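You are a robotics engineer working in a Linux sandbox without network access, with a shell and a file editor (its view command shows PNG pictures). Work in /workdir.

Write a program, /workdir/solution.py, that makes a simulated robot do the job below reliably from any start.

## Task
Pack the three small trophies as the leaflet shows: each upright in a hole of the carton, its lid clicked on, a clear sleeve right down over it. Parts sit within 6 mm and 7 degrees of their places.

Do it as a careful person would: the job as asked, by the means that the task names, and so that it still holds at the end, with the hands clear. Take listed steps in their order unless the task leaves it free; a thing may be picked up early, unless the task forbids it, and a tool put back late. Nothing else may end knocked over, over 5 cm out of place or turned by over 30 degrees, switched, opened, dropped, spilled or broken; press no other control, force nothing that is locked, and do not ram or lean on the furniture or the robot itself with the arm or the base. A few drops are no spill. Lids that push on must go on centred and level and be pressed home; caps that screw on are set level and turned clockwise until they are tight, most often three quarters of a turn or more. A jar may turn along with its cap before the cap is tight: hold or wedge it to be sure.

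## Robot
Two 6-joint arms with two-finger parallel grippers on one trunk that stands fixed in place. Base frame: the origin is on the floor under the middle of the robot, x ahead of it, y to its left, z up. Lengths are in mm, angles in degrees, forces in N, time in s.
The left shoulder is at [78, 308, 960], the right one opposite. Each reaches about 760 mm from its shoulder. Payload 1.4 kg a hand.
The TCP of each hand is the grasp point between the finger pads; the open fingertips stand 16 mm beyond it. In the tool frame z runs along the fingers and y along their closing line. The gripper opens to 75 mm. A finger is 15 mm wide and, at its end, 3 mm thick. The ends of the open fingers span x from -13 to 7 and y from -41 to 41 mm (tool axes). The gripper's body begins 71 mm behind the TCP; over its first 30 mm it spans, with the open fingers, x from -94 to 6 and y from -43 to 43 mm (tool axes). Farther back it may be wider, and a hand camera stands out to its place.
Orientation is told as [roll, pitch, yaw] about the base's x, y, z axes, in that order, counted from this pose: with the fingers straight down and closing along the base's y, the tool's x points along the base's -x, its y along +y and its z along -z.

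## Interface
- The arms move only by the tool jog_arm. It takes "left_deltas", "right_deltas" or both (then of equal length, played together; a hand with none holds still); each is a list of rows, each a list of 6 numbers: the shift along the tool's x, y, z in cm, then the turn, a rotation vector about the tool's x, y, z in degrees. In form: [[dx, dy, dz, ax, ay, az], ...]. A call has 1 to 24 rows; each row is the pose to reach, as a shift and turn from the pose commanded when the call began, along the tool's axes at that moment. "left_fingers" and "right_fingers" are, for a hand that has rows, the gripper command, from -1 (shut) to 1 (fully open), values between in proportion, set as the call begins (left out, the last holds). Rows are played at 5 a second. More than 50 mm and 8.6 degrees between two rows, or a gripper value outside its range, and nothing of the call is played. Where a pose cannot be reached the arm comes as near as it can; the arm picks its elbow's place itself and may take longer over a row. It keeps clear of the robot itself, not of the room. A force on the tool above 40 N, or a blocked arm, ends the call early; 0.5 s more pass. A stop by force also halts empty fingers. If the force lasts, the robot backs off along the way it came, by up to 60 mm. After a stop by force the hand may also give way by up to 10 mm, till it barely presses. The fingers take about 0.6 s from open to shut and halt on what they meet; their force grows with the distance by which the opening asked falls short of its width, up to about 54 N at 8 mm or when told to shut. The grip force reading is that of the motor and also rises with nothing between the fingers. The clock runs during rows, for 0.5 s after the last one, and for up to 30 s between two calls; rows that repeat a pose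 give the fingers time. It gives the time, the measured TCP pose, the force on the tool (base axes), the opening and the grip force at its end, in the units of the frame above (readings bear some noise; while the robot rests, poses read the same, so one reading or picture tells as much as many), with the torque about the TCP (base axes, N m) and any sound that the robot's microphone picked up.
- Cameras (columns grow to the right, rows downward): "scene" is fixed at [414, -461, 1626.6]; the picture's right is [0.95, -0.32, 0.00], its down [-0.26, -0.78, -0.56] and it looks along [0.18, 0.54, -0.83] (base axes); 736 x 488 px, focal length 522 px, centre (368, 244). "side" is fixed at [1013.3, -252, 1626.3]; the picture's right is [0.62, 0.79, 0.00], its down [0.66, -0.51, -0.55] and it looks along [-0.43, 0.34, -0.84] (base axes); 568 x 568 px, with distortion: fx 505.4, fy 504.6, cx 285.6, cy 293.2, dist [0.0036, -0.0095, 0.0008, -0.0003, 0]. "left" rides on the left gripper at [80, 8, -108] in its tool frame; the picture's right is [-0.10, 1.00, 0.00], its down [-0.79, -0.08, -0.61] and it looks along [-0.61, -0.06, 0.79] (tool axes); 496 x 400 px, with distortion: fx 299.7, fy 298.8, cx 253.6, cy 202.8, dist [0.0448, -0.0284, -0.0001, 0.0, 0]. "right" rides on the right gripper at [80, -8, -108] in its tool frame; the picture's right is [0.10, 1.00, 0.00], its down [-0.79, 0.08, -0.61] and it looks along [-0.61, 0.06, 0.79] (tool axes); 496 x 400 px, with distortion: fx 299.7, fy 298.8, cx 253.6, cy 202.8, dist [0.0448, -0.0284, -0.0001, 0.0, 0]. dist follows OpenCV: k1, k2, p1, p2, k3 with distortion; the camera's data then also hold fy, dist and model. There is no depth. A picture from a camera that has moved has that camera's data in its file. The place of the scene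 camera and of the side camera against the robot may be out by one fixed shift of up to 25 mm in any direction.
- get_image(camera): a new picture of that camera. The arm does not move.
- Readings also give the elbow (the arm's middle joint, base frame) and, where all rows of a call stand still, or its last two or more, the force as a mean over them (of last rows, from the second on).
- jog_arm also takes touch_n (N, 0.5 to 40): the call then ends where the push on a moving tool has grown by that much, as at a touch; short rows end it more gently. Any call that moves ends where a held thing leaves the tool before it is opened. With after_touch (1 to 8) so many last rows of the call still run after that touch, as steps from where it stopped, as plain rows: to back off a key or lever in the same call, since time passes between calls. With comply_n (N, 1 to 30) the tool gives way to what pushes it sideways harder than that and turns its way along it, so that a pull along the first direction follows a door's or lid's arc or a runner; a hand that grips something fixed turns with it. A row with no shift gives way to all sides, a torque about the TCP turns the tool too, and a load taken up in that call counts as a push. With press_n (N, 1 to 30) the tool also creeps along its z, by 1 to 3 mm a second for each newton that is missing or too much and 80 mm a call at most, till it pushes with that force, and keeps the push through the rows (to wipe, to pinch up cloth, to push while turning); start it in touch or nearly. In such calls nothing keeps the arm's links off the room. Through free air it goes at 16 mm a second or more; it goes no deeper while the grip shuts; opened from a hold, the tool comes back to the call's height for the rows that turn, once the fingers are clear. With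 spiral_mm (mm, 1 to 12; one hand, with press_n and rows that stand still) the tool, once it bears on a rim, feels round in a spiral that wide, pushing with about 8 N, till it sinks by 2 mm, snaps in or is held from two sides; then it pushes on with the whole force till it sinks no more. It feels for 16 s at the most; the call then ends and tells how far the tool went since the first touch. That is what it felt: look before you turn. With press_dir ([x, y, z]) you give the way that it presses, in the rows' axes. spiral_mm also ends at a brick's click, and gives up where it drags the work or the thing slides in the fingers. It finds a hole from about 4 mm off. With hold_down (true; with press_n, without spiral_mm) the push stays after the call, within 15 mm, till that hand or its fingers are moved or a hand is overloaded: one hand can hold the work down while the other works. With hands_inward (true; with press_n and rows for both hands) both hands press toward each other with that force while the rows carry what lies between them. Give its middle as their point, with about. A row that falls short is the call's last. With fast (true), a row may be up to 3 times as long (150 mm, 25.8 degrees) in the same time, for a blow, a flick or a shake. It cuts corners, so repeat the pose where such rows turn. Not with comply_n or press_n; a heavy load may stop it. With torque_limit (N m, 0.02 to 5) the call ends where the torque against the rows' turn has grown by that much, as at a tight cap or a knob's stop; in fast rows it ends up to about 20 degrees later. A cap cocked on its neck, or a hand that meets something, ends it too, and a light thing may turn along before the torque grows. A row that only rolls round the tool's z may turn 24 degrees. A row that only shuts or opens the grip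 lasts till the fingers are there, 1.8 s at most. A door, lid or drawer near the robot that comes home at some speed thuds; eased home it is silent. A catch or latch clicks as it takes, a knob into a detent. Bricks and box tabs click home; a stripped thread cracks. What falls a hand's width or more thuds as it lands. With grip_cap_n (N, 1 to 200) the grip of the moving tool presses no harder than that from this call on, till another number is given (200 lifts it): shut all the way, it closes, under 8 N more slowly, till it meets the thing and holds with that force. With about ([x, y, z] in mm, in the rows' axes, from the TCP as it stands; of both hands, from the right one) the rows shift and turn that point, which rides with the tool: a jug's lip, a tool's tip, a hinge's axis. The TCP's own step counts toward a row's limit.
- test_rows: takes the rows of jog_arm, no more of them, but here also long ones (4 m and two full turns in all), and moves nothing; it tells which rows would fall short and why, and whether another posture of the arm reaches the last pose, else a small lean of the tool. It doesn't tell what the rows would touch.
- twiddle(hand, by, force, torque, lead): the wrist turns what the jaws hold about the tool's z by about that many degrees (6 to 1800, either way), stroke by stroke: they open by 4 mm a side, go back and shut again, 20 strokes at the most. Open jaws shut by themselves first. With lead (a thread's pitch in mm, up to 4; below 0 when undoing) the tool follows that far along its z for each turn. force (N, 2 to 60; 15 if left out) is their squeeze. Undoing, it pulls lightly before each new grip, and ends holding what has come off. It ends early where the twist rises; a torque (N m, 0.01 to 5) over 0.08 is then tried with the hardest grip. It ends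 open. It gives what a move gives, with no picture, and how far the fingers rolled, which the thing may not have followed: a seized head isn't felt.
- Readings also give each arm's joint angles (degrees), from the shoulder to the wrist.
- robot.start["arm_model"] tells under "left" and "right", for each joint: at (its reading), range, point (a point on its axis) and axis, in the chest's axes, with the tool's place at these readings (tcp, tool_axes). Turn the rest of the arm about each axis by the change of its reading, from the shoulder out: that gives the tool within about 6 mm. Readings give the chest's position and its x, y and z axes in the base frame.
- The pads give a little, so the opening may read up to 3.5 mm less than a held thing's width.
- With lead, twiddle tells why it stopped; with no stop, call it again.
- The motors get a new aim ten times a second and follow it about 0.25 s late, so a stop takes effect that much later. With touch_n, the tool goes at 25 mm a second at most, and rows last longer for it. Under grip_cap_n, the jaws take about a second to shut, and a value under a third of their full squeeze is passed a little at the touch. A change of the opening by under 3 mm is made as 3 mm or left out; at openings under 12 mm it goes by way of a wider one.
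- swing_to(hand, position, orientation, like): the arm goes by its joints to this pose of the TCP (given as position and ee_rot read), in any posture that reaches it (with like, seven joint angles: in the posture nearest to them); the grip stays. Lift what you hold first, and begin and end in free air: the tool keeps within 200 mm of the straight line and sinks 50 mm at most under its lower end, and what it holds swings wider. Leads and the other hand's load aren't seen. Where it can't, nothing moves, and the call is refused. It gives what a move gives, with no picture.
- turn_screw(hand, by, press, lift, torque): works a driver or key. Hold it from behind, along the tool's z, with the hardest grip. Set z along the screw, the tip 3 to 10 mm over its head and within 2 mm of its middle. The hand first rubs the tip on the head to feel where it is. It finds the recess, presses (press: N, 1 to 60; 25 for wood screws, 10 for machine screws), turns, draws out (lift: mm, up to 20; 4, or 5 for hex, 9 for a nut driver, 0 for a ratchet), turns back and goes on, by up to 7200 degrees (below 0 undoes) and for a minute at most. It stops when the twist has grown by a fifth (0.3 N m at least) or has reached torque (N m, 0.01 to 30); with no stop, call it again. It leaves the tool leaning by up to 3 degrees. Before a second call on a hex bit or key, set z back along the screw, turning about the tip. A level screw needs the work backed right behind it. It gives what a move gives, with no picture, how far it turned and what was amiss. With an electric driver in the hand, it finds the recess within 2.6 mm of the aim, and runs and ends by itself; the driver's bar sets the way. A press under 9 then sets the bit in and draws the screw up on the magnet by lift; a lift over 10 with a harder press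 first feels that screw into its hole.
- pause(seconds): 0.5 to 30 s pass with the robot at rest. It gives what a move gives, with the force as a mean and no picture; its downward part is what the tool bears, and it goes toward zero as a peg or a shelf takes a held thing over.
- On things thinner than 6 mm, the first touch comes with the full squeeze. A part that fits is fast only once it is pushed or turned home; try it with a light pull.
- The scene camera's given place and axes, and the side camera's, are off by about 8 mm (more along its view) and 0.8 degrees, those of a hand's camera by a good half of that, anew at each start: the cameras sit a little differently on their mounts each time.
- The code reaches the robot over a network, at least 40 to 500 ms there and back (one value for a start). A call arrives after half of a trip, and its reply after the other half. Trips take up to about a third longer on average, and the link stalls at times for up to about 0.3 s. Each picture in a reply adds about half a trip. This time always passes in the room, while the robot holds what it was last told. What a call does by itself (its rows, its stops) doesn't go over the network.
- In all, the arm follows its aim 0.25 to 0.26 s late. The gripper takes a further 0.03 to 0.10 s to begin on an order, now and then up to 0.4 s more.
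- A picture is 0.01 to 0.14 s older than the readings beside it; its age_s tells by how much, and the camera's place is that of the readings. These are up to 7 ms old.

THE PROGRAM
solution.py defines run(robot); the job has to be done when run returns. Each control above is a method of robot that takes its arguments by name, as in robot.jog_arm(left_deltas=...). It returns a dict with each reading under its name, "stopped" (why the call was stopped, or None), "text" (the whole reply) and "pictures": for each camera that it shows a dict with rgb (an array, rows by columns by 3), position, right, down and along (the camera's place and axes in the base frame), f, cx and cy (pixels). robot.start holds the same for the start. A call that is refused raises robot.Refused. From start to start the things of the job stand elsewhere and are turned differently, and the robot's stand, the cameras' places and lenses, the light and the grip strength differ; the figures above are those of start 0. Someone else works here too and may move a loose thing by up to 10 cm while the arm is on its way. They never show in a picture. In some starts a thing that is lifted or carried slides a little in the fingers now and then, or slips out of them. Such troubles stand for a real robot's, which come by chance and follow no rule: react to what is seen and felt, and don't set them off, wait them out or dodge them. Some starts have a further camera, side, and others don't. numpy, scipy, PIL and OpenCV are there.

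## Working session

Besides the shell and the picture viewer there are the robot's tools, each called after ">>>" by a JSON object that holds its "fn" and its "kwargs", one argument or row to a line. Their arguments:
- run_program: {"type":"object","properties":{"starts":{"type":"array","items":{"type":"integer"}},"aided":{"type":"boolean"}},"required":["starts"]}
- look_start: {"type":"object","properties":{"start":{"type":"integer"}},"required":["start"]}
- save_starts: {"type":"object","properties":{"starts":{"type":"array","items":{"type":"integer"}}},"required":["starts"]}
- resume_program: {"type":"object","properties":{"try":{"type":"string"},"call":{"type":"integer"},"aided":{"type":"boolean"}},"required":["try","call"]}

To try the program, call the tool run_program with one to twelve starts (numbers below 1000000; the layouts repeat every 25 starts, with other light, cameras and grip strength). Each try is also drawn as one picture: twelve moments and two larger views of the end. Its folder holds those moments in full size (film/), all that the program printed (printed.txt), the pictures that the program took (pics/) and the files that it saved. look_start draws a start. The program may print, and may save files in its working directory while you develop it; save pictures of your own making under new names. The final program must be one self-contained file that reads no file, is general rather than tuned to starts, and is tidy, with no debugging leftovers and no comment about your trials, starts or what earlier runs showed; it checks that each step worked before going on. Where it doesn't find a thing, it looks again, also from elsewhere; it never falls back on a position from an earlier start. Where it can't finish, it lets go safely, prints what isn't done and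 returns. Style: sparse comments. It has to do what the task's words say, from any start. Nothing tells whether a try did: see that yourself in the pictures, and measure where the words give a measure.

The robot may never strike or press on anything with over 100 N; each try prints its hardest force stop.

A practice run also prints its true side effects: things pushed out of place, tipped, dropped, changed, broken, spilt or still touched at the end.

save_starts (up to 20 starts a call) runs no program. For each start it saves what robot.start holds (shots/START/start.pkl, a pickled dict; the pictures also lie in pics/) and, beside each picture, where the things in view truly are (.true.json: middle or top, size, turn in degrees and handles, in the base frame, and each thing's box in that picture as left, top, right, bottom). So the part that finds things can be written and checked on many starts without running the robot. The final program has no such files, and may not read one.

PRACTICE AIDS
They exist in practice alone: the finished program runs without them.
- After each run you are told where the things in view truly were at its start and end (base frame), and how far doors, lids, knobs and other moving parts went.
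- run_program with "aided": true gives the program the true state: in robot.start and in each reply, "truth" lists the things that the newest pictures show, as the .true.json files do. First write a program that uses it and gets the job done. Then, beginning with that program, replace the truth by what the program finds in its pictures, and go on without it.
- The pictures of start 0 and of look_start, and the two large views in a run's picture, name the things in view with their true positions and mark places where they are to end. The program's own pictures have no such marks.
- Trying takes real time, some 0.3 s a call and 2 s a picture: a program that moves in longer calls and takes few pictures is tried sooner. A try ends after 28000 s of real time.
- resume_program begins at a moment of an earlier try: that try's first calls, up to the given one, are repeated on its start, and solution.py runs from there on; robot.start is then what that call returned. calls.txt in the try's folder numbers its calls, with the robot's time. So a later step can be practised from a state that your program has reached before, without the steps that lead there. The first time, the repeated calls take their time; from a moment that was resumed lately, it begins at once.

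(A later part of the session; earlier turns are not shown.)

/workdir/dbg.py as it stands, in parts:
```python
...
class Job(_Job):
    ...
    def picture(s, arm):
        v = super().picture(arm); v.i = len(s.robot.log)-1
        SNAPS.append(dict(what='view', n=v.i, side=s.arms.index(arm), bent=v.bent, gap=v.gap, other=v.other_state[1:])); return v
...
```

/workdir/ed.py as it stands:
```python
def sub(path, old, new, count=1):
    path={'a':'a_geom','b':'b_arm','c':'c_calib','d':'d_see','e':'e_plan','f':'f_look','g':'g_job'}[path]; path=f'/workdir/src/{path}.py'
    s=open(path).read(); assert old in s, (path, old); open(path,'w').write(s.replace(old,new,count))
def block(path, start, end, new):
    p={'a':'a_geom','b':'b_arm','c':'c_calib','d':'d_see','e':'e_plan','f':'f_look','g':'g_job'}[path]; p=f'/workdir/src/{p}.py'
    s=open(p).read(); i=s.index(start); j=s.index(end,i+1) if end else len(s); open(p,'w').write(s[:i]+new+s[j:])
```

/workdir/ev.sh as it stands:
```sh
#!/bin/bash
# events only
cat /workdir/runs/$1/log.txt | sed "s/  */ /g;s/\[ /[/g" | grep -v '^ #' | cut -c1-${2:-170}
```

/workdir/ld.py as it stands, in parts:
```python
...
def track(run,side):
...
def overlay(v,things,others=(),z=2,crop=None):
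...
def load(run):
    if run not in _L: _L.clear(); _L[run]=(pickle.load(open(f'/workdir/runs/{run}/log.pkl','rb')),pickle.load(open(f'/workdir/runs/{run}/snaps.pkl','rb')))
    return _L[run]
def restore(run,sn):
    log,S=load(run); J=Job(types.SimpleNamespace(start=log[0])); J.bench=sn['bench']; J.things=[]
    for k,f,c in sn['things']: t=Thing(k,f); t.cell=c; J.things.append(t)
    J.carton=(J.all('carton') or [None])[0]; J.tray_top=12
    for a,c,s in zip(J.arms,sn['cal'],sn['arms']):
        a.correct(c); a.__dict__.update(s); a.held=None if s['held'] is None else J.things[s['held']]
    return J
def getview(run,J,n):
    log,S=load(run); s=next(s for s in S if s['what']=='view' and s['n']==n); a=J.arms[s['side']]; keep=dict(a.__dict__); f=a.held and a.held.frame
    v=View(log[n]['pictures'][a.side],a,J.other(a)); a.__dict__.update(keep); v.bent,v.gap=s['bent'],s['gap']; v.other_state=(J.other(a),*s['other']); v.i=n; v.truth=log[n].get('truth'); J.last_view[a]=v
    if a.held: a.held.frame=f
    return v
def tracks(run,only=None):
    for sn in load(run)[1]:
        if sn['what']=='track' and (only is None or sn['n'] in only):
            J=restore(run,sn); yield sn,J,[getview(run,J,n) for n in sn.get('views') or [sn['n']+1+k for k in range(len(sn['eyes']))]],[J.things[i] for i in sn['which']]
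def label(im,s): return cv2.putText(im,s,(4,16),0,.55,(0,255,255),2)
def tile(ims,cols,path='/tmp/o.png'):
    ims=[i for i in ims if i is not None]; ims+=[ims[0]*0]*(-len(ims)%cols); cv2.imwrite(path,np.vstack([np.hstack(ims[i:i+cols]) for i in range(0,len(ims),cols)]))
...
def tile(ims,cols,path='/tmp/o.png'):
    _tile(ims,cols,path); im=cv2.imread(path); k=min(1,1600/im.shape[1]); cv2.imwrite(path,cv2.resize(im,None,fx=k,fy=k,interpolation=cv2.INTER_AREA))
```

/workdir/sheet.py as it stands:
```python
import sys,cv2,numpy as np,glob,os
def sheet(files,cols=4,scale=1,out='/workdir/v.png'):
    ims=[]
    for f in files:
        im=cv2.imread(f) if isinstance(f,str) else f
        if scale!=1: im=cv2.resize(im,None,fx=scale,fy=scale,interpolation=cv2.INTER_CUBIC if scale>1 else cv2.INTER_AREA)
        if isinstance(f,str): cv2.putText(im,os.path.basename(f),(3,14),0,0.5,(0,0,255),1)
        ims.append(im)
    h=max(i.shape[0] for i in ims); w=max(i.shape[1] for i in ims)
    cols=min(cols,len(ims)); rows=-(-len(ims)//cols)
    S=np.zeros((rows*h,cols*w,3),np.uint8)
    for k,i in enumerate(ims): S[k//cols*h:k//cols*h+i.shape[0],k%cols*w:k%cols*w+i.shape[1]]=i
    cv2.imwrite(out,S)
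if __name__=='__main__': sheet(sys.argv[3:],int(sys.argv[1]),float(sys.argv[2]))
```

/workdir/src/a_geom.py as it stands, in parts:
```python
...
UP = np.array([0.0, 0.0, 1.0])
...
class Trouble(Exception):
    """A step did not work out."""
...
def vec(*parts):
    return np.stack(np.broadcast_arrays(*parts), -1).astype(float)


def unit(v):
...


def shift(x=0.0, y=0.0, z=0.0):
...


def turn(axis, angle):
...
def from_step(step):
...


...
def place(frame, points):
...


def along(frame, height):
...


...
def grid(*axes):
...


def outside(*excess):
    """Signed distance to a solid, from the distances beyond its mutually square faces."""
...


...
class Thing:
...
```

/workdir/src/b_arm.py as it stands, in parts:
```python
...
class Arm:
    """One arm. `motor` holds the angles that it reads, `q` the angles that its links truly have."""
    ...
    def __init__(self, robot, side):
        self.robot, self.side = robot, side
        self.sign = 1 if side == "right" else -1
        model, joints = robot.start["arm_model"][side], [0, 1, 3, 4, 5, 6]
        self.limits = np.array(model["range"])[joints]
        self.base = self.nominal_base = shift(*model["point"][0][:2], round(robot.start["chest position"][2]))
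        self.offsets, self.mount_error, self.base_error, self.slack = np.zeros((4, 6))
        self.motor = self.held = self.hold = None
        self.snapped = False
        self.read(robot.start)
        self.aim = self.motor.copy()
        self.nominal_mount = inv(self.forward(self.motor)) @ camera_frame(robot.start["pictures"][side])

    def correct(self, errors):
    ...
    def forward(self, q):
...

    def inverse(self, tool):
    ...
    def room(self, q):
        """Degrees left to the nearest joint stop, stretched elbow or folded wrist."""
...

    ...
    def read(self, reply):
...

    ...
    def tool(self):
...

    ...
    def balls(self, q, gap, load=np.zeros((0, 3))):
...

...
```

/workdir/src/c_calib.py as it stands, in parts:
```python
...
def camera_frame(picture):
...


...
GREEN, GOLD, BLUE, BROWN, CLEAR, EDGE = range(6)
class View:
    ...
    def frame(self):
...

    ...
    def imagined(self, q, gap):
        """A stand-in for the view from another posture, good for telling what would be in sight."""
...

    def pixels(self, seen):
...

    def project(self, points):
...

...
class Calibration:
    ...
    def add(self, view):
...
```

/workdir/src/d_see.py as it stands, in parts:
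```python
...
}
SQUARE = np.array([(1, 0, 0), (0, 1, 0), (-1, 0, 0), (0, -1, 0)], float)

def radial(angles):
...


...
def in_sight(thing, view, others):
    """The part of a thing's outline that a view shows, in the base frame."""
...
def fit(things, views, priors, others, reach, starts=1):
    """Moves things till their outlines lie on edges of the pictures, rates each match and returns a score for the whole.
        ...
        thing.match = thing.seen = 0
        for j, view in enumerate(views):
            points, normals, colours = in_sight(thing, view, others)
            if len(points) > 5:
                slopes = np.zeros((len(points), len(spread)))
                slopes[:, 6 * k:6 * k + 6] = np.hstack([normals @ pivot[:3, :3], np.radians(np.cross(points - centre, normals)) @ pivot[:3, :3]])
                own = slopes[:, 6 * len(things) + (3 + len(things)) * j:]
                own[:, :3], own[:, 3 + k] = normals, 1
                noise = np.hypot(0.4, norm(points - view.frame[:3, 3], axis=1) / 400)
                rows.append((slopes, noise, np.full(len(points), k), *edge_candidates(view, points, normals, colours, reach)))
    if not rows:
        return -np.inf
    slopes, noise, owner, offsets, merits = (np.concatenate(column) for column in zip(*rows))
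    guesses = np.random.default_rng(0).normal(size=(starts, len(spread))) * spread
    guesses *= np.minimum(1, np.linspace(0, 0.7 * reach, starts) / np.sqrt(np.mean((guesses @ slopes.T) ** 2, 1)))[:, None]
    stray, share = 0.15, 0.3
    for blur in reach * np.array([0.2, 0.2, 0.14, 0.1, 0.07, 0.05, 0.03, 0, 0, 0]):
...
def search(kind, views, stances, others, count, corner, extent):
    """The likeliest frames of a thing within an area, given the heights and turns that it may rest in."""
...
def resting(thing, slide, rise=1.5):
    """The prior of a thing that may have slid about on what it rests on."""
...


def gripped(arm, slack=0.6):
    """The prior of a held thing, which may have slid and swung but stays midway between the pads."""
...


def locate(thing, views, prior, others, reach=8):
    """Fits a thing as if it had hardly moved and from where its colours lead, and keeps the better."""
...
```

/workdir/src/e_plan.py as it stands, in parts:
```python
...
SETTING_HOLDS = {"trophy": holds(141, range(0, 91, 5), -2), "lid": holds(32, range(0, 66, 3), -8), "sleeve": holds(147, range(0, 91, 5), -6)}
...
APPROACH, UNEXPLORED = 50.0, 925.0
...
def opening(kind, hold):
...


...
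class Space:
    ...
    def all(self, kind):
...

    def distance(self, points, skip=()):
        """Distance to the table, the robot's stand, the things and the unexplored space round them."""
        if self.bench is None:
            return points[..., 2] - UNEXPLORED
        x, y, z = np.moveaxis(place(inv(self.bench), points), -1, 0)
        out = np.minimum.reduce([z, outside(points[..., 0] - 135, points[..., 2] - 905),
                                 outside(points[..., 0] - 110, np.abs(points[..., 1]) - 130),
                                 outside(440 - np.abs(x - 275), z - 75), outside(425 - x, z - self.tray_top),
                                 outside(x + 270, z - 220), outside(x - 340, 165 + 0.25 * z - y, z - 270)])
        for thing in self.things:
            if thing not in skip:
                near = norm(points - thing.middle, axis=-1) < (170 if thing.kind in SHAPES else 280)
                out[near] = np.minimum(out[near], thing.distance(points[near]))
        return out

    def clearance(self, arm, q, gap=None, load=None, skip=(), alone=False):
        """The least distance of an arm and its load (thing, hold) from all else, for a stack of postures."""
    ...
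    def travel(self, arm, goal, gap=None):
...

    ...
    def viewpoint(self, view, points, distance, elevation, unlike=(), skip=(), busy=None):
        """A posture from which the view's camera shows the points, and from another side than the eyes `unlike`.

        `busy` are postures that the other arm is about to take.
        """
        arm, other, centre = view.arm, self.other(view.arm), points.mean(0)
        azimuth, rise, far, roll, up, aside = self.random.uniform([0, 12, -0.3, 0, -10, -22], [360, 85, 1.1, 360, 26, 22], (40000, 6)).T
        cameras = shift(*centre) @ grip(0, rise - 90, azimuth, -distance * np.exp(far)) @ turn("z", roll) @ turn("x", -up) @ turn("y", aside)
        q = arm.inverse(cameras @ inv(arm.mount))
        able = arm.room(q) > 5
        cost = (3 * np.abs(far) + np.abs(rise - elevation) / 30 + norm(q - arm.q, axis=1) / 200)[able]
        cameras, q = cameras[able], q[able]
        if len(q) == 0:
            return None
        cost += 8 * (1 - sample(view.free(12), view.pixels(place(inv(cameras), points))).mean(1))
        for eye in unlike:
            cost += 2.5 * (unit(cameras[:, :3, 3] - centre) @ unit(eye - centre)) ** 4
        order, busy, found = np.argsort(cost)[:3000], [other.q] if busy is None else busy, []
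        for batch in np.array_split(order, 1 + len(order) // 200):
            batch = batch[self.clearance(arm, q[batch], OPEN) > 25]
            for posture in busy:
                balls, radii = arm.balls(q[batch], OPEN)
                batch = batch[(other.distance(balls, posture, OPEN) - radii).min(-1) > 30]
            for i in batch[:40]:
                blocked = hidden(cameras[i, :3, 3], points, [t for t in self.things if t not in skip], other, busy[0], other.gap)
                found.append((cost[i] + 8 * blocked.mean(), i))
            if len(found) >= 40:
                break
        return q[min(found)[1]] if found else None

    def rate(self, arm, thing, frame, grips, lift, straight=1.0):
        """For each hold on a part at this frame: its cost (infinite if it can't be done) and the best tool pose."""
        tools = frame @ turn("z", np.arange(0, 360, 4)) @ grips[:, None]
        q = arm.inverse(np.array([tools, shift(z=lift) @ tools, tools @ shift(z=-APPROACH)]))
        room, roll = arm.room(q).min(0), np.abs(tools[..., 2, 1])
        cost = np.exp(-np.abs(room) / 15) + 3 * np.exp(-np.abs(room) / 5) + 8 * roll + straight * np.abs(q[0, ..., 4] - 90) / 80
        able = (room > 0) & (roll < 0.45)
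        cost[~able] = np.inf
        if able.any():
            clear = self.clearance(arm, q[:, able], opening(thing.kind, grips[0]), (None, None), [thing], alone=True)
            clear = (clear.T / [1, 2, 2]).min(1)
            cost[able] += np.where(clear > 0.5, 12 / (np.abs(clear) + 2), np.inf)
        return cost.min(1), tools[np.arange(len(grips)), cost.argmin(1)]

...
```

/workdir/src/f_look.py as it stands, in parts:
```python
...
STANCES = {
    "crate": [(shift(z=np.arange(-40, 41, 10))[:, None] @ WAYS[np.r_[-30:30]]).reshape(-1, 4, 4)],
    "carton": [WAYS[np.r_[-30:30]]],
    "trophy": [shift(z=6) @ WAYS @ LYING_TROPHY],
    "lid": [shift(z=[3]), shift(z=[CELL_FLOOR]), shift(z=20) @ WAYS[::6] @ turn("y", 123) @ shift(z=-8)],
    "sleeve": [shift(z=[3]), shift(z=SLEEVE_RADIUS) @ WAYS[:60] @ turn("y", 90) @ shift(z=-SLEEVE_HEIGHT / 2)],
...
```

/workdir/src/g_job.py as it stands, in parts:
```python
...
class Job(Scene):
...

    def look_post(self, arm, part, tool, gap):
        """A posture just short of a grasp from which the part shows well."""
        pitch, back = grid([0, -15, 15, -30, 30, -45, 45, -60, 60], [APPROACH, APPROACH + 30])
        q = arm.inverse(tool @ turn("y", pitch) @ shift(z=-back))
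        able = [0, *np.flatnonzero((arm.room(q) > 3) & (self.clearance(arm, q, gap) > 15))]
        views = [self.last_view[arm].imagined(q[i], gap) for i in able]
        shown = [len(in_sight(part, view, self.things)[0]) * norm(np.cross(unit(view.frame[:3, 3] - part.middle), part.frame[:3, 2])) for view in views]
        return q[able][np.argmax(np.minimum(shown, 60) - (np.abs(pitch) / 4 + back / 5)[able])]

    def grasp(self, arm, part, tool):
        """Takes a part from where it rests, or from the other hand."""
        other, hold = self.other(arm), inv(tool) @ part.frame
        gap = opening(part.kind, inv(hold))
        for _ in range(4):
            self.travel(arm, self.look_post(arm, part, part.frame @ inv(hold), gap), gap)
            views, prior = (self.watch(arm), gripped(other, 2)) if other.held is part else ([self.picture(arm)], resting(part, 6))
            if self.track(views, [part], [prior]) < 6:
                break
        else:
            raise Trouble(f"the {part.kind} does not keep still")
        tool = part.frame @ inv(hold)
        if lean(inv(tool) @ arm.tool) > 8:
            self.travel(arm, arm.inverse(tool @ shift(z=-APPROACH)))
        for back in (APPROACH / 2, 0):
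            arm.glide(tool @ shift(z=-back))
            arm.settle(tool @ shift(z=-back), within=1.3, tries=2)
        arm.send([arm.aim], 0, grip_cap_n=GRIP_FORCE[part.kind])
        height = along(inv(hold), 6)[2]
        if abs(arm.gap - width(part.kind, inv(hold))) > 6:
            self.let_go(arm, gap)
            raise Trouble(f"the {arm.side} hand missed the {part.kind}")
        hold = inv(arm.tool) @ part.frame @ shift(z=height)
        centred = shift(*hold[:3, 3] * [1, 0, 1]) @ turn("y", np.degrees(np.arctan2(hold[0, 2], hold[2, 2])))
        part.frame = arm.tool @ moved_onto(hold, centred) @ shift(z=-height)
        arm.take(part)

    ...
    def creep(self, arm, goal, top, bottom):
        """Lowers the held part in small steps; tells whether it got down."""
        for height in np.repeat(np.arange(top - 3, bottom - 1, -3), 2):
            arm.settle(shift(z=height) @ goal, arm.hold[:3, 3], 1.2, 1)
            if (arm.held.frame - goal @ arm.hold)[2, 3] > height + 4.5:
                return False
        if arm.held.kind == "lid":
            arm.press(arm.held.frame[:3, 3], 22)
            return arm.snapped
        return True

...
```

View /tmp/o.png

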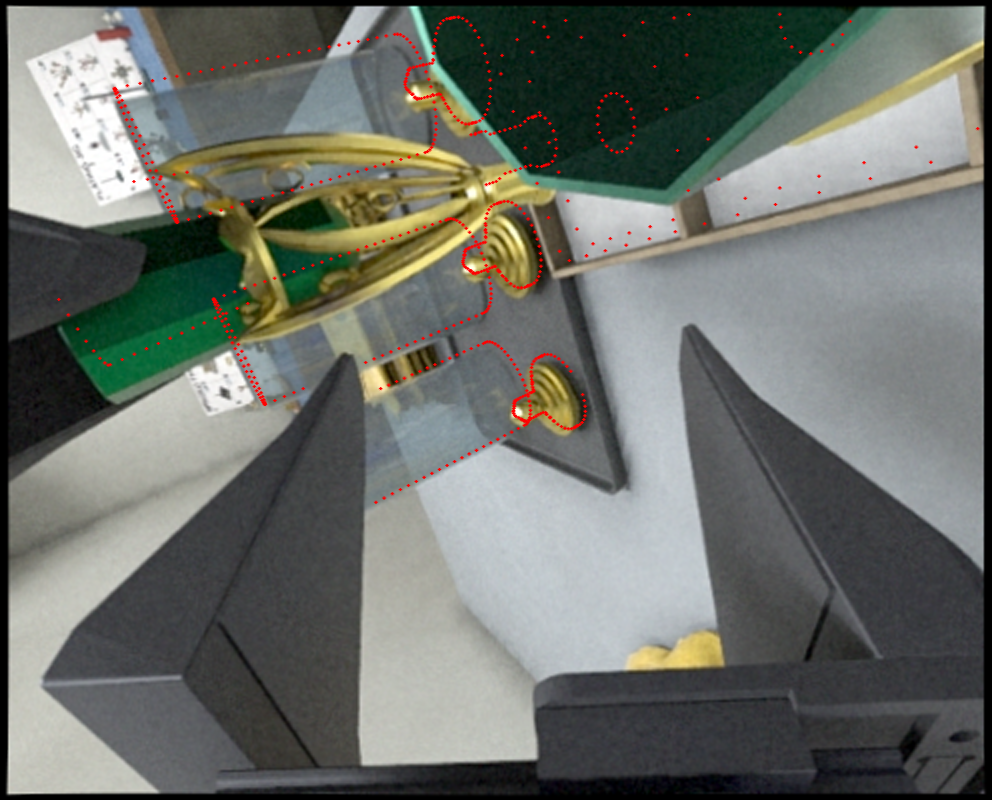

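```bash
cd /workdir && python3 - <<'E'
exec(open('ld.py').read())
from scipy.optimize import least_squares
run='026_start101'; log,S=load(run)
for sn,J,V,T in tracks(run,[135]):
    v=V[2]; a=v.arm; q=v.bent+a.offsets; c=J.carton.frame; L=sorted(J.all('lid'),key=lambda l:l.frame[0,3])
    P=np.array([place(c,vec(123,42,35))[0],place(c,vec(40.5,42,35))[0],place(c,vec(-40.5,42,35))[0],*[along(l.frame,28) for l in L],along(T[0].frame,0),along(T[0].frame,149),along(T[0].frame,24)])
    U=np.array([(555,277),(688,241),(975,181),(425,95),(478,266),(525,411),(552,186),(77,357),(492,190)])/2
    print(v.project(P)-U)
    r=least_squares(lambda e:(v.pixels(place(inv(a.forward(q)@from_step(e)@a.mount),P))-U).ravel(),np.zeros(6),loss='soft_l1'); print(r.x,r.fun)
    for k in range(6):
        r=least_squares(lambda e:(v.pixels(place(inv(a.forward(q+e*np.eye(6)[k])@a.mount),P))-U).ravel(),np.zeros(1),loss='soft_l1'); print(k,r.x,r.fun.std())
    print(log[134]['pictures']['left']['position'], (a.nominal_base@inv(a.base)@a.forward(np.array([22.4,69.5,37.9,70.6,32.3,-5.5]))@a.nominal_mount)[:3,3])
    print([l.frame[:3,3] for l in L],c[:3,3], [t.frame[:3,3] for t in J.all('sleeve')])
E
./ev.sh 026_start101 | head -18
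```

```text
[[  3.64  -7.86]
 [  6.41  -8.72]
 [ 17.39 -20.77]
 [ -1.02  -7.23]
 [  0.33  -4.41]
 [  1.18  -2.53]
 [ -5.4  -23.28]
 [ -5.75 -35.1 ]
 [ -4.55 -16.25]]
[12.51  3.59  2.37 -0.46 -2.13  3.07] [  1.27  -0.63  -0.1    2.78   0.7    0.46  -6.56   1.19  -0.51   1.03   3.99  -0.49 -11.95  -9.85   0.93  -1.65 -10.43   0.03]
0 [0.68] 12.377005400580872
1 [0.74] 8.707420030354061
2 [1.27] 7.9206518690306575
3 [1.75] 9.094691820152908
4 [0.28] 10.663929196046443
5 [1.21] 12.301431104150964
[415.8 108.7 909.4] [416.58 109.77 909.59]
[array([ 342.6 , -195.39,  739.71]), array([ 432.52, -201.8 ,  741.  ]), array([ 523.57, -208.13,  741.03])] [400.11  -0.67 734.03] [array([ 323.96, -286.39,  736.67]), array([ 437.42, -296.35,  737.63]), array([ 528.29, -300.5 ,  738.82])]
== survey () {'widely': False}
 crate [467.7 299.8 734.7] ax[-0. 0. 1.] m0.90 n293 e6.9
 carton [398.1 -1.2 734.9] ax[-0. 0. 1.] m0.49 n1080 e8.9
 trophy [542.5 303.7 751.9] ax[-1. -0.05 0.07] m0.40 n587 e5.8
 trophy [396.8 215.4 751.8] ax[1. 0.06 0.08] m0.43 n385 e5.4
 trophy [389.1 377.3 752.4] ax[1. 0.06 0.08] m0.37 n460 e4.5
 lid [521.3 -208.4 742. ] ax[0. 0.01 1. ] m0.52 n420 e7.4
 lid [430.9 -202.4 741.4] ax[0. 0.01 1. ] m0.45 n347 e5.4
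 lid [341.1 -196.3 739.5] ax[-0. 0. 1.] m0.47 n208 e4.5
 sleeve [435.9 -297. 739. ] ax[0. 0. 1.] m0.38 n547 e5.4
 sleeve [527.1 -301.5 739.1] ax[-0.01 0. 1. ] m0.35 n537 e4.5
 sleeve [322.9 -287.7 737.4] ax[-0.01 -0. 1. ] m0.34 n454 e4.1
 cal [0.15 -0.2 0.17 3.61 0.98 1.49] [-2.09 -1.29 6.7 0.35 -0.24 -0.46] [0.1 0.69 -0.53 -0.05 -0.19 -0. ]
 cal [0.16 -0.73 0.01 -2.71 1.24 -1.72] [-3.24 -5.18 -5.57 0.14 -0.45 0.29] [-0.1 -0.69 0.53 0.06 0.18 0. ]
== advance trophy #51 t=113.2
== grasp left trophy [542.5 303.7 751.9] ax[-1. -0.05 0.07] m0.40 n587 e5.8 h142 tilt -55 q [0.99 19.49 143.05 -12.34 91.9 3.11]
 track#53 trophy [543. 303.6 751.7] ax[-1. -0.05 0.07] m0.36 n96 e2.0 moved [0.5 -0.1 -0.2] 0.2deg 0.1s
== advance trophy #60 t=146.0
```

```bash
cd /workdir && python3 - <<'E'
exec(open('ld.py').read())
run='026_start101'; log,S=load(run)
for i in (130,131,133,136,137): print(i,log[i]['right_position'],log[i]['right_ee_rot'],log[i]['left_position'],log[i]['left_joint angles'],log[i]['left_contact_force'],log[i]['chest position'],log[i]['chest axes'])
print({k:v for k,v in log[134]['pictures']['left'].items() if k!='rgb'})
print([t for t in log[134]['truth']][:3])
for sn,J,V,T in tracks(run,[135]):
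    a=J.arms[0]
    for i in (132,134):
        f=camera_frame(log[i]['pictures']['left'])@inv(a.nominal_mount); print(f[:3,3], a.inverse(a.base@inv(a.nominal_base)@f))
E
```

```text
130 [400.0, -86.1, 923.4] [2.6, -32.4, 29.0] [368.8, 364.5, 1115.8] [-11.9, -15.7, 0.0, 95.2, 56.0, 89.3, -1.4] [0.7, 0.0, 1.6] [0.2, -0.1, 960.2] [[1.0, 0.0, 0.0], [0.0, 1.0, 0.0], [0.0, 0.0, 1.0]]
131 [399.9, -86.4, 923.3] [2.5, -32.4, 29.0] [305.8, 10.3, 911.4] [37.8, 0.1, 0.0, 134.6, 10.9, 77.5, 100.9] [-0.9, 1.2, 1.1] [0.2, -0.1, 960.2] [[1.0, 0.0, 0.0], [0.0, 1.0, 0.0], [0.0, 0.0, 1.0]]
133 [399.9, -86.4, 923.3] [2.5, -32.4, 29.0] [452.0, -11.1, 868.7] [22.4, 69.5, 0.0, 37.9, 70.6, 32.3, -5.5] [11.9, -3.2, -1.1] [0.2, -0.1, 960.2] [[1.0, 0.0, 0.0], [0.0, 1.0, 0.0], [0.0, 0.0, 1.0]]
136 [400.1, -87.2, 927.2] [2.4, -32.0, 29.1] [450.7, -12.5, 868.2] [22.6, 69.5, 0.0, 37.9, 70.6, 32.4, -5.5] [1.4, -0.4, -0.8] [0.2, -0.1, 960.2] [[1.0, 0.0, 0.0], [0.0, 1.0, 0.0], [0.0, 0.0, 1.0]]
137 [400.2, -87.3, 927.1] [2.4, -32.0, 29.1] [372.4, 365.7, 1113.5] [-12.0, -15.2, 0.0, 95.4, 55.3, 89.4, -1.3] [1.9, -0.8, 2.0] [0.2, -0.1, 960.2] [[1.0, 0.0, 0.0], [0.0, 1.0, 0.0], [0.0, 0.0, 1.0]]
{'position': array([415.8, 108.7, 909.4]), 'right': array([ 0.41,  0.4 , -0.82]), 'down': array([0.87, 0.11, 0.48]), 'along': array([ 0.28, -0.91, -0.3 ]), 'f': 299.7, 'cx': 253.6, 'cy': 202.8, 'fy': 298.8, 'dist': array([ 0.04, -0.03, -0.  ,  0.  ,  0.  ]), 'model': 'radial', 'age_s': 0.039}
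[{'name': 'three-cell carton', 'centre': [396.0, 0.0, 754.0], 'size': [246.0, 84.0, 38.0], 'yaw': -89.0, 'tilt': 0, 'foot_top_z': [735.0, 773.0]}, {'name': 'small trophy', 'centre': [396.0, -81.0, 863.0], 'size': [55.0, 58.0, 149.0], 'yaw': 175.0, 'tilt': 1, 'foot_top_z': [788.0, 938.0]}, {'name': 'clear sleeve', 'centre': [320.0, -287.0, 819.0], 'size': [73.0, 73.0, 160.0], 'yaw': -94.0, 'tilt': 0, 'foot_top_z': [739.0, 899.0]}]
[305.93  10.54 911.83] [ 37.76   0.03 134.6   10.99  77.48 100.8 ]
[450.63 -12.36 868.05] [22.62 69.62 37.72 70.85 32.38 -5.64]
```

```bash
cd /workdir && cat > t3.py <<'E'
exec(open('ld.py').read())
from multiprocessing import Pool
def one(run):
    out=[]; last=[]
    for sn,J,V,T in tracks(run):
        if len(T)<2 or T[1].kind!='carton': continue
        for v in V[1:]:
            if any(np.abs(v.bent-b).max()<3 for b in last): continue
            last.append(v.bent); c=T[1]; c.frame=f=sn['after'][1]; T[0].frame=sn['after'][0]
            locate(c,[v],(f,shift(*f[:3,3]),[10,10,10,.3,.3,.3]),J.things)
            d=(c.frame-f)[:3,3]@v.frame[:3,:3]; out.append((abs(v.bent[4]-90),run[9:],v.i,v.bent.round(),d.round(1),round(c.match,2),c.seen))
    return out
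R=sum(Pool(2).map(one,[f'026_start{s}' for s in (100,101,102,103,104,106,107)],1),[])
R.sort(key=lambda r:-r[0])
for r in R[:22]: print(*r[1:])
print(len(R),[ (r[1],r[2],r[4]) for r in R[22:] if norm(r[4][:2])>2.5])
E
OMP_NUM_THREADS=1 python3 t3.py
```

```text
103 410 [-2. 43. 99. 39. 26. 33.] [-0.1 -0.4 -0.3] 0.62 95
100 186 [ 2. 65. 34. 72. 27. 99.] [-5.1 -0.2 -2.5] 0.5 89
101 394 [ 12.  46.  78.  72.  29. 100.] [-0.5 -0.1 -0.5] 0.53 93
100 421 [-6. 57. 60. 69. 30. -9.] [-0.1 -0.5  1.4] 0.6 70
101 134 [23. 71. 38. 71. 33. -6.] [-2.1  6.2  3.3] 0.19 75
102 402 [-5. 45. 91. 55. 33. 37.] [ 0.3 -1.  -1.4] 0.58 95
101 197 [ 9. 57. 66. 64. 34. 88.] [ 0.  -0.3  1.6] 0.59 97
101 498 [  27.   50.   59.   57.   35. -108.] [ 0.7 -0.1  1.6] 0.5 61
102 63 [ 11.  62.  60.  50.  35. 100.] [ 0.5 -1.2  0.7] 0.55 86
101 651 [ 19. -11. 137.  24.  36.   4.] [-1.   1.1 -0.6] 0.53 60
106 167 [  2.  36. 102.  35.  37.  76.] [ 1.   0.3 -0.2] 0.61 128
107 116 [ 22.  57.  52.  64.  39. -44.] [-0.8  1.2  4. ] 0.49 71
107 66 [ 25.  48.  72.  55.  40. -64.] [ 1.2 -0.7  2.9] 0.45 87
107 170 [ 17.  51.  45.  78.  43. -91.] [1.5 0.7 1.3] 0.47 94
107 375 [  24.   45.   51.   75.   44. -103.] [1.2 0.  0.9] 0.49 51
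101 392 [ 21.   6. 138.  -2.  45.  82.] [-0.9 -0.7 -0.9] 0.52 62
100 423 [  4.  -8. 149. -13.  45.  25.] [-0.2  0.8 -1.8] 0.58 89
101 475 [ 27.   7. 152. -25.  47.  99.] [ 0.6 -0.2 -0.6] 0.57 99
103 123 [ 13.  44.  51.  60.  48. 100.] [-0.6 -0.6  0.1] 0.51 52
103 412 [   9.   35.   75.   54.   48. -100.] [ 0.2 -0.6  1. ] 0.48 71
107 424 [-3. 32. 93. 63. 48. -3.] [0.2 0.2 0.9] 0.59 70
102 404 [   8.   37.   70.   60.   49. -104.] [ 0.6 -1.3  2.6] 0.53 70
88 [('101', 478, array([ 3. ,  0.2, -1.1])), ('106', 66, array([-2.5,  0.7, -0.5]))]
```

```bash
cd /workdir && sed -i 's/R.sort(key=lambda r:-r\[0\])/R.sort(key=lambda r:r[3][2])/; s/R\[:22\]/R[:9]/; $d' t3.py && OMP_NUM_THREADS=1 python3 t3.py; python3 - <<'E'
exec(open('ld.py').read())
run='026_start101'; log,S=load(run)
print(glob.glob(f'runs/{run}/film/*'))
for run,i in (('026_start100',185),('026_start101',133)):
    log,S=load(run)
    for j in range(i,i+5):
        r=log[j]
        if 'clock' in r: print(j,r['clock'],r['left_position'],r['left_joint angles'],r['left_contact_force'],r['left_wrist_torque'])
E
```

```text
100 186 [ 2. 65. 34. 72. 27. 99.] [-5.1 -0.2 -2.5] 0.5 89
101 134 [23. 71. 38. 71. 33. -6.] [-2.1  6.2  3.3] 0.19 75
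104 128 [30. 64. 41. 36. 63.  1.] [0.8 0.3 0.3] 0.47 76
107 170 [ 17.  51.  45.  78.  43. -91.] [1.5 0.7 1.3] 0.47 94
101 478 [  28.   56.   47.   77.   50. -105.] [ 3.   0.2 -1.1] 0.5 107
106 66 [ 33.  52.  50.  53.  89. -50.] [-2.5  0.7 -0.5] 0.53 111
103 123 [ 13.  44.  51.  60.  48. 100.] [-0.6 -0.6  0.1] 0.51 52
104 194 [   3.   29.   51.   78.   68. -107.] [0.5 0.9 0.1] 0.37 134
107 375 [  24.   45.   51.   75.   44. -103.] [1.2 0.  0.9] 0.49 51
['runs/026_start101/film/05_298s.png', 'runs/026_start101/film/02_89s.png', 'runs/026_start101/film/01_45s.png', 'runs/026_start101/film/07_649s.png', 'runs/026_start101/film/09_998s.png', 'runs/026_start101/film/03_154s.png', 'runs/026_start101/film/00_0s.png', 'runs/026_start101/film/11_1323s.png', 'runs/026_start101/film/10_1165s.png', 'runs/026_start101/film/08_851s.png', 'runs/026_start101/film/04_213s.png', 'runs/026_start101/film/06_470s.png']
185 363.6 [587.4, 111.2, 999.7] [2.2, 63.4, 0.0, 34.2, 71.5, 26.2, 99.5] [-15.1, -2.2, -0.2] [0.06, -0.09, -0.04]
188 365.4 [587.8, 111.2, 999.8] [2.2, 63.6, 0.0, 33.9, 71.6, 26.2, 99.5] [-3.8, -0.7, 0.3] [0.05, -0.06, -0.04]
189 366.3 [587.8, 111.2, 999.8] [2.2, 63.6, 0.0, 33.9, 71.6, 26.2, 99.5] [-4.4, -1.1, -0.3] [0.03, -0.02, 0.01]
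133 306.2 [452.0, -11.1, 868.7] [22.4, 69.5, 0.0, 37.9, 70.6, 32.3, -5.5] [11.9, -3.2, -1.1] [0.15, 0.0, -0.01]
136 309.3 [450.7, -12.5, 868.2] [22.6, 69.5, 0.0, 37.9, 70.6, 32.4, -5.5] [1.4, -0.4, -0.8] [0.03, 0.0, 0.03]
137 313.1 [372.4, 365.7, 1113.5] [-12.0, -15.2, 0.0, 95.4, 55.3, 89.4, -1.3] [1.9, -0.8, 2.0] [-0.04, -0.02, -0.01]
```

```bash
cd /workdir && cat > /tmp/e1.py <<'E'
from ed import *
sub('e','''        able = arm.room(q) > 5
        cost = (3 * np.abs(far) + np.abs(rise - elevation) / 30 + norm(q - arm.q, axis=1) / 200)[able]
''','''        room = arm.room(q)
        able = room > 5
        cost = (3 * np.abs(far) + np.abs(rise - elevation) / 30 + norm(q - arm.q, axis=1) / 200 + 3 * np.exp(-np.abs(room) / 10))[able]
''')
sub('d','noise = np.hypot(0.4, norm','noise = np.hypot(np.where((thing.kind == "trophy") & (colours != GOLD), FACET, 0.4), norm')
sub('d','SQUARE = np','FACET = 0.4\nSQUARE = np')
E
PYTHONPATH=. python3 /tmp/e1.py; cat > t3.py <<'E'
exec(open('ld.py').read())
from multiprocessing import Pool
def one(run):
    global FACET
    out=[]; rng=np.random.default_rng(0)
    for sn,J,V,T in tracks(run,[s['n'] for s in load(run)[1] if s['what']=='track' and len(s['which'])==1 and s['things'][s['which'][0]][0]=='trophy']):
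        t=T[0]; e,p,s=sn['priors'][0]; D=[0*UP]+[radial(rng.uniform(0,360))*rng.uniform(30,60) for _ in range(3)]
        for FACET in (.4,.8,1.2):
          for k,d in enumerate(D):
            P=(shift(*d)@e,shift(*d)@p,s); locate(t,V,P,J.things); fit(T,V,[P],J.things,4)
            if k==0: m=t.middle
            out.append((FACET,len(V),k>0 and norm(t.middle-m)>8,t.match,t.seen))
    return out
R=np.array(sum(Pool(2).map(one,[f'026_start{s}' for s in range(100,108)],1),[]))
for f in (.4,.8,1.2):
  for n in (1,2):
    S=R[(R[:,0]==f)&(R[:,1]==n)]; print(f,n,'true',np.percentile(S[S[:,2]==0,3],[0,5,10,25,50]),'false',np.percentile(S[S[:,2]==1,3],[50,75,90,95,100]))
E
OMP_NUM_THREADS=1 python3 t3.py
```

```text
0.4 1 true [0.23 0.24 0.24 0.3  0.37] false [0.06 0.12 0.21 0.23 0.34]
0.4 2 true [0.24 0.25 0.25 0.35 0.46] false [0.06 0.08 0.15 0.16 0.21]
0.8 1 true [0.23 0.24 0.26 0.31 0.39] false [0.07 0.15 0.22 0.25 0.35]
0.8 2 true [0.23 0.25 0.26 0.36 0.46] false [0.07 0.1  0.17 0.19 0.22]
1.2 1 true [0.23 0.28 0.32 0.36 0.41] false [0.07 0.16 0.24 0.28 0.36]
1.2 2 true [0.23 0.25 0.27 0.38 0.44] false [0.08 0.13 0.18 0.19 0.26]
```

```bash
cd /workdir && cat > /tmp/e1.py <<'E'
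from ed import *
sub('d','np.hypot(np.where((thing.kind == "trophy") & (colours != GOLD), FACET, 0.4), norm','np.hypot(0.4, norm')
sub('d','FACET = 0.4\n','')
E
PYTHONPATH=. python3 /tmp/e1.py; python3 - <<'E'
exec(open('ld.py').read())
for run in ('026_start105','026_start101'):
    log,S=load(run); k=0
    for i,r in enumerate(log):
        if 'out of reach' in r.get('text',''):
            sd='left' if 'left_deltas' in r['call'][1] else 'right'; k+=1
            if k>2: continue
            sn=[s for s in S if s['what']!='view' and s['n']<i][-1]; J=restore(run,sn); a=J.arms[sd=='right']; a.read(r); p,rad=a.balls(a.q,a.gap); d=J.distance(p,J.things)-rad
            j=max(j for j in range(i) if 'clock' in log[j])
            print(run,i,[l for l in r['text'].split('\n') if 'reach' in l],len(r['call'][1][sd+'_deltas']),log[j][sd+'_joint angles'],r[sd+'_joint angles'],r[sd+'_position'],r[sd+'_contact_force'],d.min(),p[d.argmin()],(a.tool@a.mount)[:3,3])
E
```

```text
026_start105 56 ["left hand out of reach, approached as far as the arm can: row 3 (row 3: the arm would meet the robot's body; short by 6.0 mm and 0.0 degrees)"] 4 [-27.5, -1.5, 0.0, 148.4, 12.6, 80.3, -24.5] [-26.9, 2.8, 0.0, 148.9, 7.8, 80.4, -23.9] [286.0, 403.3, 796.5] [-0.9, 1.4, 0.5] 13.906372484358002 [166.91 413.31 870.98] [180.69 409.71 862.94]
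026_start105 86 ["left hand out of reach, approached as far as the arm can: row 3 (row 3: the arm would meet the robot's body; short by 6.0 mm and 0.0 degrees)"] 4 [-27.3, -1.0, 0.0, 148.4, 12.3, 80.6, -23.7] [-26.4, 3.1, 0.0, 149.1, 7.5, 80.6, -22.8] [285.7, 400.7, 794.9] [-0.8, 0.1, 0.9] 13.699106260639553 [166.7  409.89 869.82] [180.49 406.4  861.74]
026_start101 312 ["right hand out of reach, approached as far as the arm can: row 14 (row 14: the arm would meet the robot's body; short by 6.0 mm and 3.0 degrees)"] 14 [40.6, 8.2, 0.0, 108.1, 26.1, 90.1, 3.2] [41.9, 8.9, 0.0, 141.2, 19.7, 130.4, 71.3] [305.3, -181.8, 811.7] [0.4, 0.1, 0.9] 26.510392434151527 [ 179.51 -104.18  841.01] [ 183.52 -110.94  835.69]
```

```bash
cd /workdir && cat > t3.py <<'E'
exec(open('ld.py').read())
rows=[]
for p in sorted(glob.glob('runs/02[016]_*')+glob.glob('runs/01[89]_*')):
    log=pickle.load(open(p+'/log.pkl','rb')); rb=types.SimpleNamespace(start=log[0]); A=[Arm(rb,'left'),Arm(rb,'right')]
    for i,r in enumerate(log[1:],1):
        if 'clock' not in r: continue
        a=A['right_deltas' in r['call'][1]]; a.read(r); T=a.forward(a.motor); c=(T@a.nominal_mount)[:3,3]; bad='out of reach' in r['text']
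        if bad or (c[0]<215 and c[2]<960): rows.append((c[0],p[5:],i,c.round(),T[:3,0].round(2),r['text'].split('(row')[1][:50] if bad else ''))
seen=set()
for r in sorted(rows,key=lambda r:r[0]):
    k=(r[1],tuple((r[3]/8).round()),r[5])
    if k not in seen: seen.add(k); print(*r[1:])
E
python3 t3.py | head -40
```

```text
019_start13 44 [ 119. -366.  954.] [-0.82  0.34 -0.46]  13: the arm would meet the robot's body; short by
026_start101 573 [143. 173. 957.] [-0.89 -0.2  -0.4 ] 
026_start101 592 [144. 173. 955.] [-0.89 -0.2  -0.41] 
021_start2 137 [160. 488. 916.] [-0.73 -0.56  0.39] 
021_start2 190 [160. 591. 929.] [-0.77 -0.63 -0.11] 
026_start101 152 [160.  72. 947.] [-0.98  0.01 -0.17] 
021_start2 192 [160. 591. 904.] [-0.79 -0.61 -0.11] 
021_start2 136 [161. 487. 917.] [-0.74 -0.56  0.38] 
021_start2 194 [162. 594. 882.] [-0.79 -0.6  -0.12] 
021_start2 198 [165. 592. 943.] [-0.78 -0.61 -0.12] 
021_start2 196 [165. 594. 874.] [-0.79 -0.61 -0.12] 
026_start105 174 [166. 409. 875.] [-0.92 -0.02 -0.39] 
021_start2 135 [166. 493. 941.] [-0.73 -0.56  0.39] 
026_start105 145 [167. 410. 881.] [-0.93 -0.02 -0.37] 
021_start2 134 [167. 491. 941.] [-0.73 -0.56  0.39] 
026_start105 175 [170. 408. 866.] [-0.92 -0.02 -0.39]  2: the arm would meet the robot's body; short by 
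026_start107 488 [170. 120. 956.] [-0.77 -0.6  -0.2 ] 
026_start105 86 [172. 406. 864.] [-0.92 -0.03 -0.38]  3: the arm would meet the robot's body; short by 
026_start105 146 [173. 409. 865.] [-0.93 -0.02 -0.37]  2: the arm would meet the robot's body; short by 
026_start101 641 [ 174. -296.  955.] [-0.84  0.01 -0.54] 
026_start105 117 [176. 407. 863.] [-0.93 -0.02 -0.37]  4: the arm would meet the robot's body; short by 
021_start2 75 [185. 406. 941.] [-0.8  -0.6   0.07] 
020_start2 75 [186. 404. 942.] [-0.79 -0.61  0.07] 
026_start107 372 [187.  93. 942.] [-0.91 -0.36 -0.21] 
021_start2 80 [188. 405. 892.] [-0.8  -0.6   0.08] 
026_start101 644 [ 188. -295.  933.] [-0.84  0.01 -0.54] 
020_start2 79 [188. 406. 893.] [-0.8  -0.6   0.09] 
020_start2 77 [188. 407. 919.] [-0.8  -0.6   0.09] 
026_start107 381 [189.  94. 941.] [-0.91 -0.36 -0.21] 
021_start2 77 [189. 407. 917.] [-0.8  -0.6   0.08] 
026_start101 645 [ 189. -296.  932.] [-0.85  0.01 -0.53] 
026_start101 312 [ 194. -115.  840.] [-0.63  0.4  -0.66]  14: the arm would meet the robot's body; short by
026_start104 212 [ 195. -279.  940.] [-0.38 -0.33 -0.86] 
018_start17 44 [ 196. -137.  911.] [-0.85 -0.05 -0.53] 
026_start104 195 [ 197. -280.  939.] [-0.38 -0.33 -0.86] 
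021_start13 317 [ 200. -124.  839.] [-0.68  0.28 -0.68] 
021_start13 137 [203.  96. 958.] [-0.95 -0.06 -0.31] 
021_start13 83 [206. 333. 849.] [-0.79  0.01 -0.61] 
026_start101 338 [ 209. -102.  841.] [-0.59  0.48 -0.65] 
020_start13 53 [214. 333. 862.] [-0.85  0.01 -0.53] 
```

```bash
cd /workdir && cat > /tmp/e1.py <<'E'
from ed import *
sub('e','''outside(points[..., 0] - 135, points[..., 2] - 905),
                                 outside''','''outside(points[..., 0] - 135, points[..., 2] - 905), outside(points[..., 0] - 176, points[..., 2] - 848),
                                 outside''')
block('g','    def look_post(','        tool = part.frame @ inv(hold)\n','''    def look_posts(self, arm, part, tool, gap):
        """Postures just short of a grasp from which the part shows well: one from another angle, then the best."""
        pitch, back = grid([0, -15, 15, -30, 30, -45, 45, -60, 60], [APPROACH, APPROACH + 30])
        q = arm.inverse(tool @ turn("y", pitch) @ shift(z=-back))
        able = [0, *np.flatnonzero((arm.room(q) > 3) & (self.clearance(arm, q, gap) > 15))]
        q, pitch, back = q[able], pitch[able], back[able]
        views = [self.last_view[arm].imagined(posture, gap) for posture in q]
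        shown = [len(in_sight(part, view, self.things)[0]) * norm(np.cross(unit(view.frame[:3, 3] - part.middle), part.frame[:3, 2])) for view in views]
        merit = np.minimum(shown, 70) - np.abs(pitch) / 3 - back / 5
        best = merit.argmax()
        return q[[(merit + np.minimum(np.abs(pitch - pitch[best]), 30)).argmax(), best]]

    def grasp(self, arm, part, tool):
        """Takes a part from where it rests, or from the other hand."""
        other, hold = self.other(arm), inv(tool) @ part.frame
        gap = opening(part.kind, inv(hold))
        for _ in range(3):
            views, prior = ([self.picture(other)], gripped(other, 2)) if other.held is part else ([], resting(part, 6))
            for q in self.look_posts(arm, part, part.frame @ inv(hold), gap):
                self.travel(arm, q, gap)
                views.insert(0, self.picture(arm))
            if self.track(views, [part], [prior]) < 8:
                break
        else:
            raise Trouble(f"the {part.kind} does not keep still")
''')
sub('g','''            if (arm.held.frame - goal @ arm.hold)[2, 3] > height + 4.5:
''','''            off = (arm.held.frame - shift(z=height) @ goal @ arm.hold)[:3, 3]
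            if off[2] > 4.5 or norm(off[:2]) > 5:
''')
sub('b','''        self.snapped = False
''','''        self.snapped, self.balked = False, []
''')
sub('b','''            self.aim = self.motor.copy()
            raise Trouble(f"the {self.side} arm was held''','''            self.aim = self.motor.copy()
            self.balked.append(self.q)
            raise Trouble(f"the {self.side} arm was held''')
sub('e','''        able = (room > 0) & (roll < 0.45)
''','''        cost += sum(6 * np.exp(-(norm(q - posture, axis=-1).min(0) / 20) ** 2) for posture in arm.balked)
        able = (room > 0) & (roll < 0.45)
''')
E
PYTHONPATH=. python3 /tmp/e1.py; cat > t3.py <<'E'
exec(open('ld.py').read())
run='026_start107'; sn=[s for s in load(run)[1] if s['what']=='advance' and s['n']==292][0]; J=restore(run,sn)
for t in J.things: print(t.kind,t.cell,t.frame[:3,3])
a=J.arms[1]
for l in J.all('lid'):
    if l.cell is None:
        print(J.rate(a,l,l.frame,SETTING_HOLDS['lid'],40)[0])
        tools=l.frame@turn('z',np.arange(0,360,4))@SETTING_HOLDS['lid'][:,None]; q=a.inverse(tools); ok=(a.room(q)>0)&(abs(tools[...,2,1])<.45)
        p,r=a.balls(q[ok],34); d=J.distance(p,[l])-r; i=d.min(1).argmax(); print(d.min(1).max(),p[i,d[i].argmin()],q[ok][i])
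print(J.bench[:3,3])
E
python3 t3.py
```

```text
crate None [459.31 299.59 740.63]
carton None [405.97   1.5  740.94]
trophy 2 [412.17 -76.95 743.21]
trophy 1 [401.57   0.79 743.85]
trophy 0 [399.58  82.11 743.04]
lid 2 [410.94 -77.76 888.74]
lid 1 [403.88   3.35 889.07]
lid None [743.14 -35.98 738.51]
sleeve None [ 504.93 -282.91  744.74]
sleeve None [ 607.91 -283.64  743.79]
sleeve None [ 402.03 -281.99  745.58]
[inf inf inf inf inf inf inf inf inf inf inf inf inf inf inf inf inf inf inf inf inf inf inf inf inf inf inf inf inf inf inf inf inf inf inf inf inf inf inf inf inf inf inf]Traceback (most recent call last):
  File "/workdir/t3.py", line 9, in <module>
    p,r=a.balls(q[ok],34); d=J.distance(p,[l])-r; i=d.min(1).argmax(); print(d.min(1).max(),p[i,d[i].argmin()],q[ok][i])
                                                    ~~~~~~~~~~~~~~~^^
ValueError: attempt to get argmax of an empty sequence
```

```bash
cd /workdir && ./ev.sh 026_start107 | head -12 | grep lid; for s in 100 101 102 103 104 105 106 107; do ./ev.sh 026_start$s | head -12 | tail -10 | awk '{printf "%s ", substr($1,1,2) substr($NF,2)} END {print ""}'; done; cat > t3.py <<'E'
exec(open('ld.py').read())
run='026_start107'; S=load(run)[1]; sn=[s for s in S if s['what']=='advance'][0]; J=restore(run,sn); n0=[s for s in S if s['what']=='survey'][0]['n']
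V=[getview(run,J,s['n']) for s in S if s['what']=='view' and n0<s['n']<=sn['n']]
tile([label(overlay(v,J.all('lid'),J.things,1),str(v.i)) for v in V[3:]],4)
for p in ((414,-189,744),(504,-191,744),(595,-192,744)):
    t=Thing('lid',shift(*p)); locate(t,V,resting(t,8,3),[]); print(t.frame[:3,3],t.match,t.seen,t.evidence)
print([f[:3,3] for f in search('lid',V,STANCES['lid'][0],J.things[:5],12,*J.area)])
E
python3 t3.py
```

```text
 lid [598.1 -192.4 746. ] ax[-0. 0. 1.] m0.43 n497 e5.9
 lid [507.4 -191.6 745. ] ax[-0. -0. 1.] m0.30 n419 e2.8
 lid [743.1 -36. 738.5] ax[0. -0. 1.] m0.23 n375 e1.3
ca12.6 tr6.0 tr5.3 tr3.7 li6.1 li4.5 li2.3 sl6.5 sl6.0 sl5.4 
ca8.9 tr5.8 tr5.4 tr4.5 li7.4 li5.4 li4.5 sl5.4 sl4.5 sl4.1 
ca9.7 tr5.0 tr4.6 tr4.3 li4.7 li2.7 li2.7 sl5.9 sl5.2 sl4.5 
ca14.3 tr5.7 tr4.7 tr2.7 li6.2 li4.4 li3.2 sl5.7 sl5.6 sl5.4 
ca14.1 tr5.3 tr3.7 tr3.5 li4.7 li4.6 li1.9 sl7.2 sl5.5 ca 
ca12.1 tr6.0 tr5.9 tr5.6 li5.9 li4.2 li3.4 sl6.5 sl6.3 sl6.2 
ca12.6 tr4.4 tr3.4 tr2.5 li8.4 li7.1 li5.1 sl7.5 sl7.3 sl6.5 
ca11.4 tr5.3 tr4.2 tr2.8 li5.9 li2.8 li1.3 sl5.7 sl5.6 sl5.6 
[ 416.72 -190.99  744.45] 0.21300181891324582 296 0.9118777720732646
[ 507.41 -191.67  745.15] 0.30425273998061153 430 2.9912884826647836
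[ 597.98 -192.06  744.75] 0.4013147231121718 495 5.368913653375192
[array([ 597.62, -193.97,  743.04]), array([ 507.2 , -191.73,  743.04]), array([ 416.78, -189.5 ,  743.04]), array([733.2 , -36.37, 743.04]), array([ 723.19, -103.31,  743.04]), array([ 740.62, -135.09,  743.04]), array([ 514.86, -413.78,  743.04]), array([ 225.99, -212.85,  743.04]), array([479.1 , 302.55, 743.04]), array([ 484.71, -413.04,  743.04]), array([440.3 , 218.41, 743.04]), array([ 284.34, -268.64,  743.04])]
```

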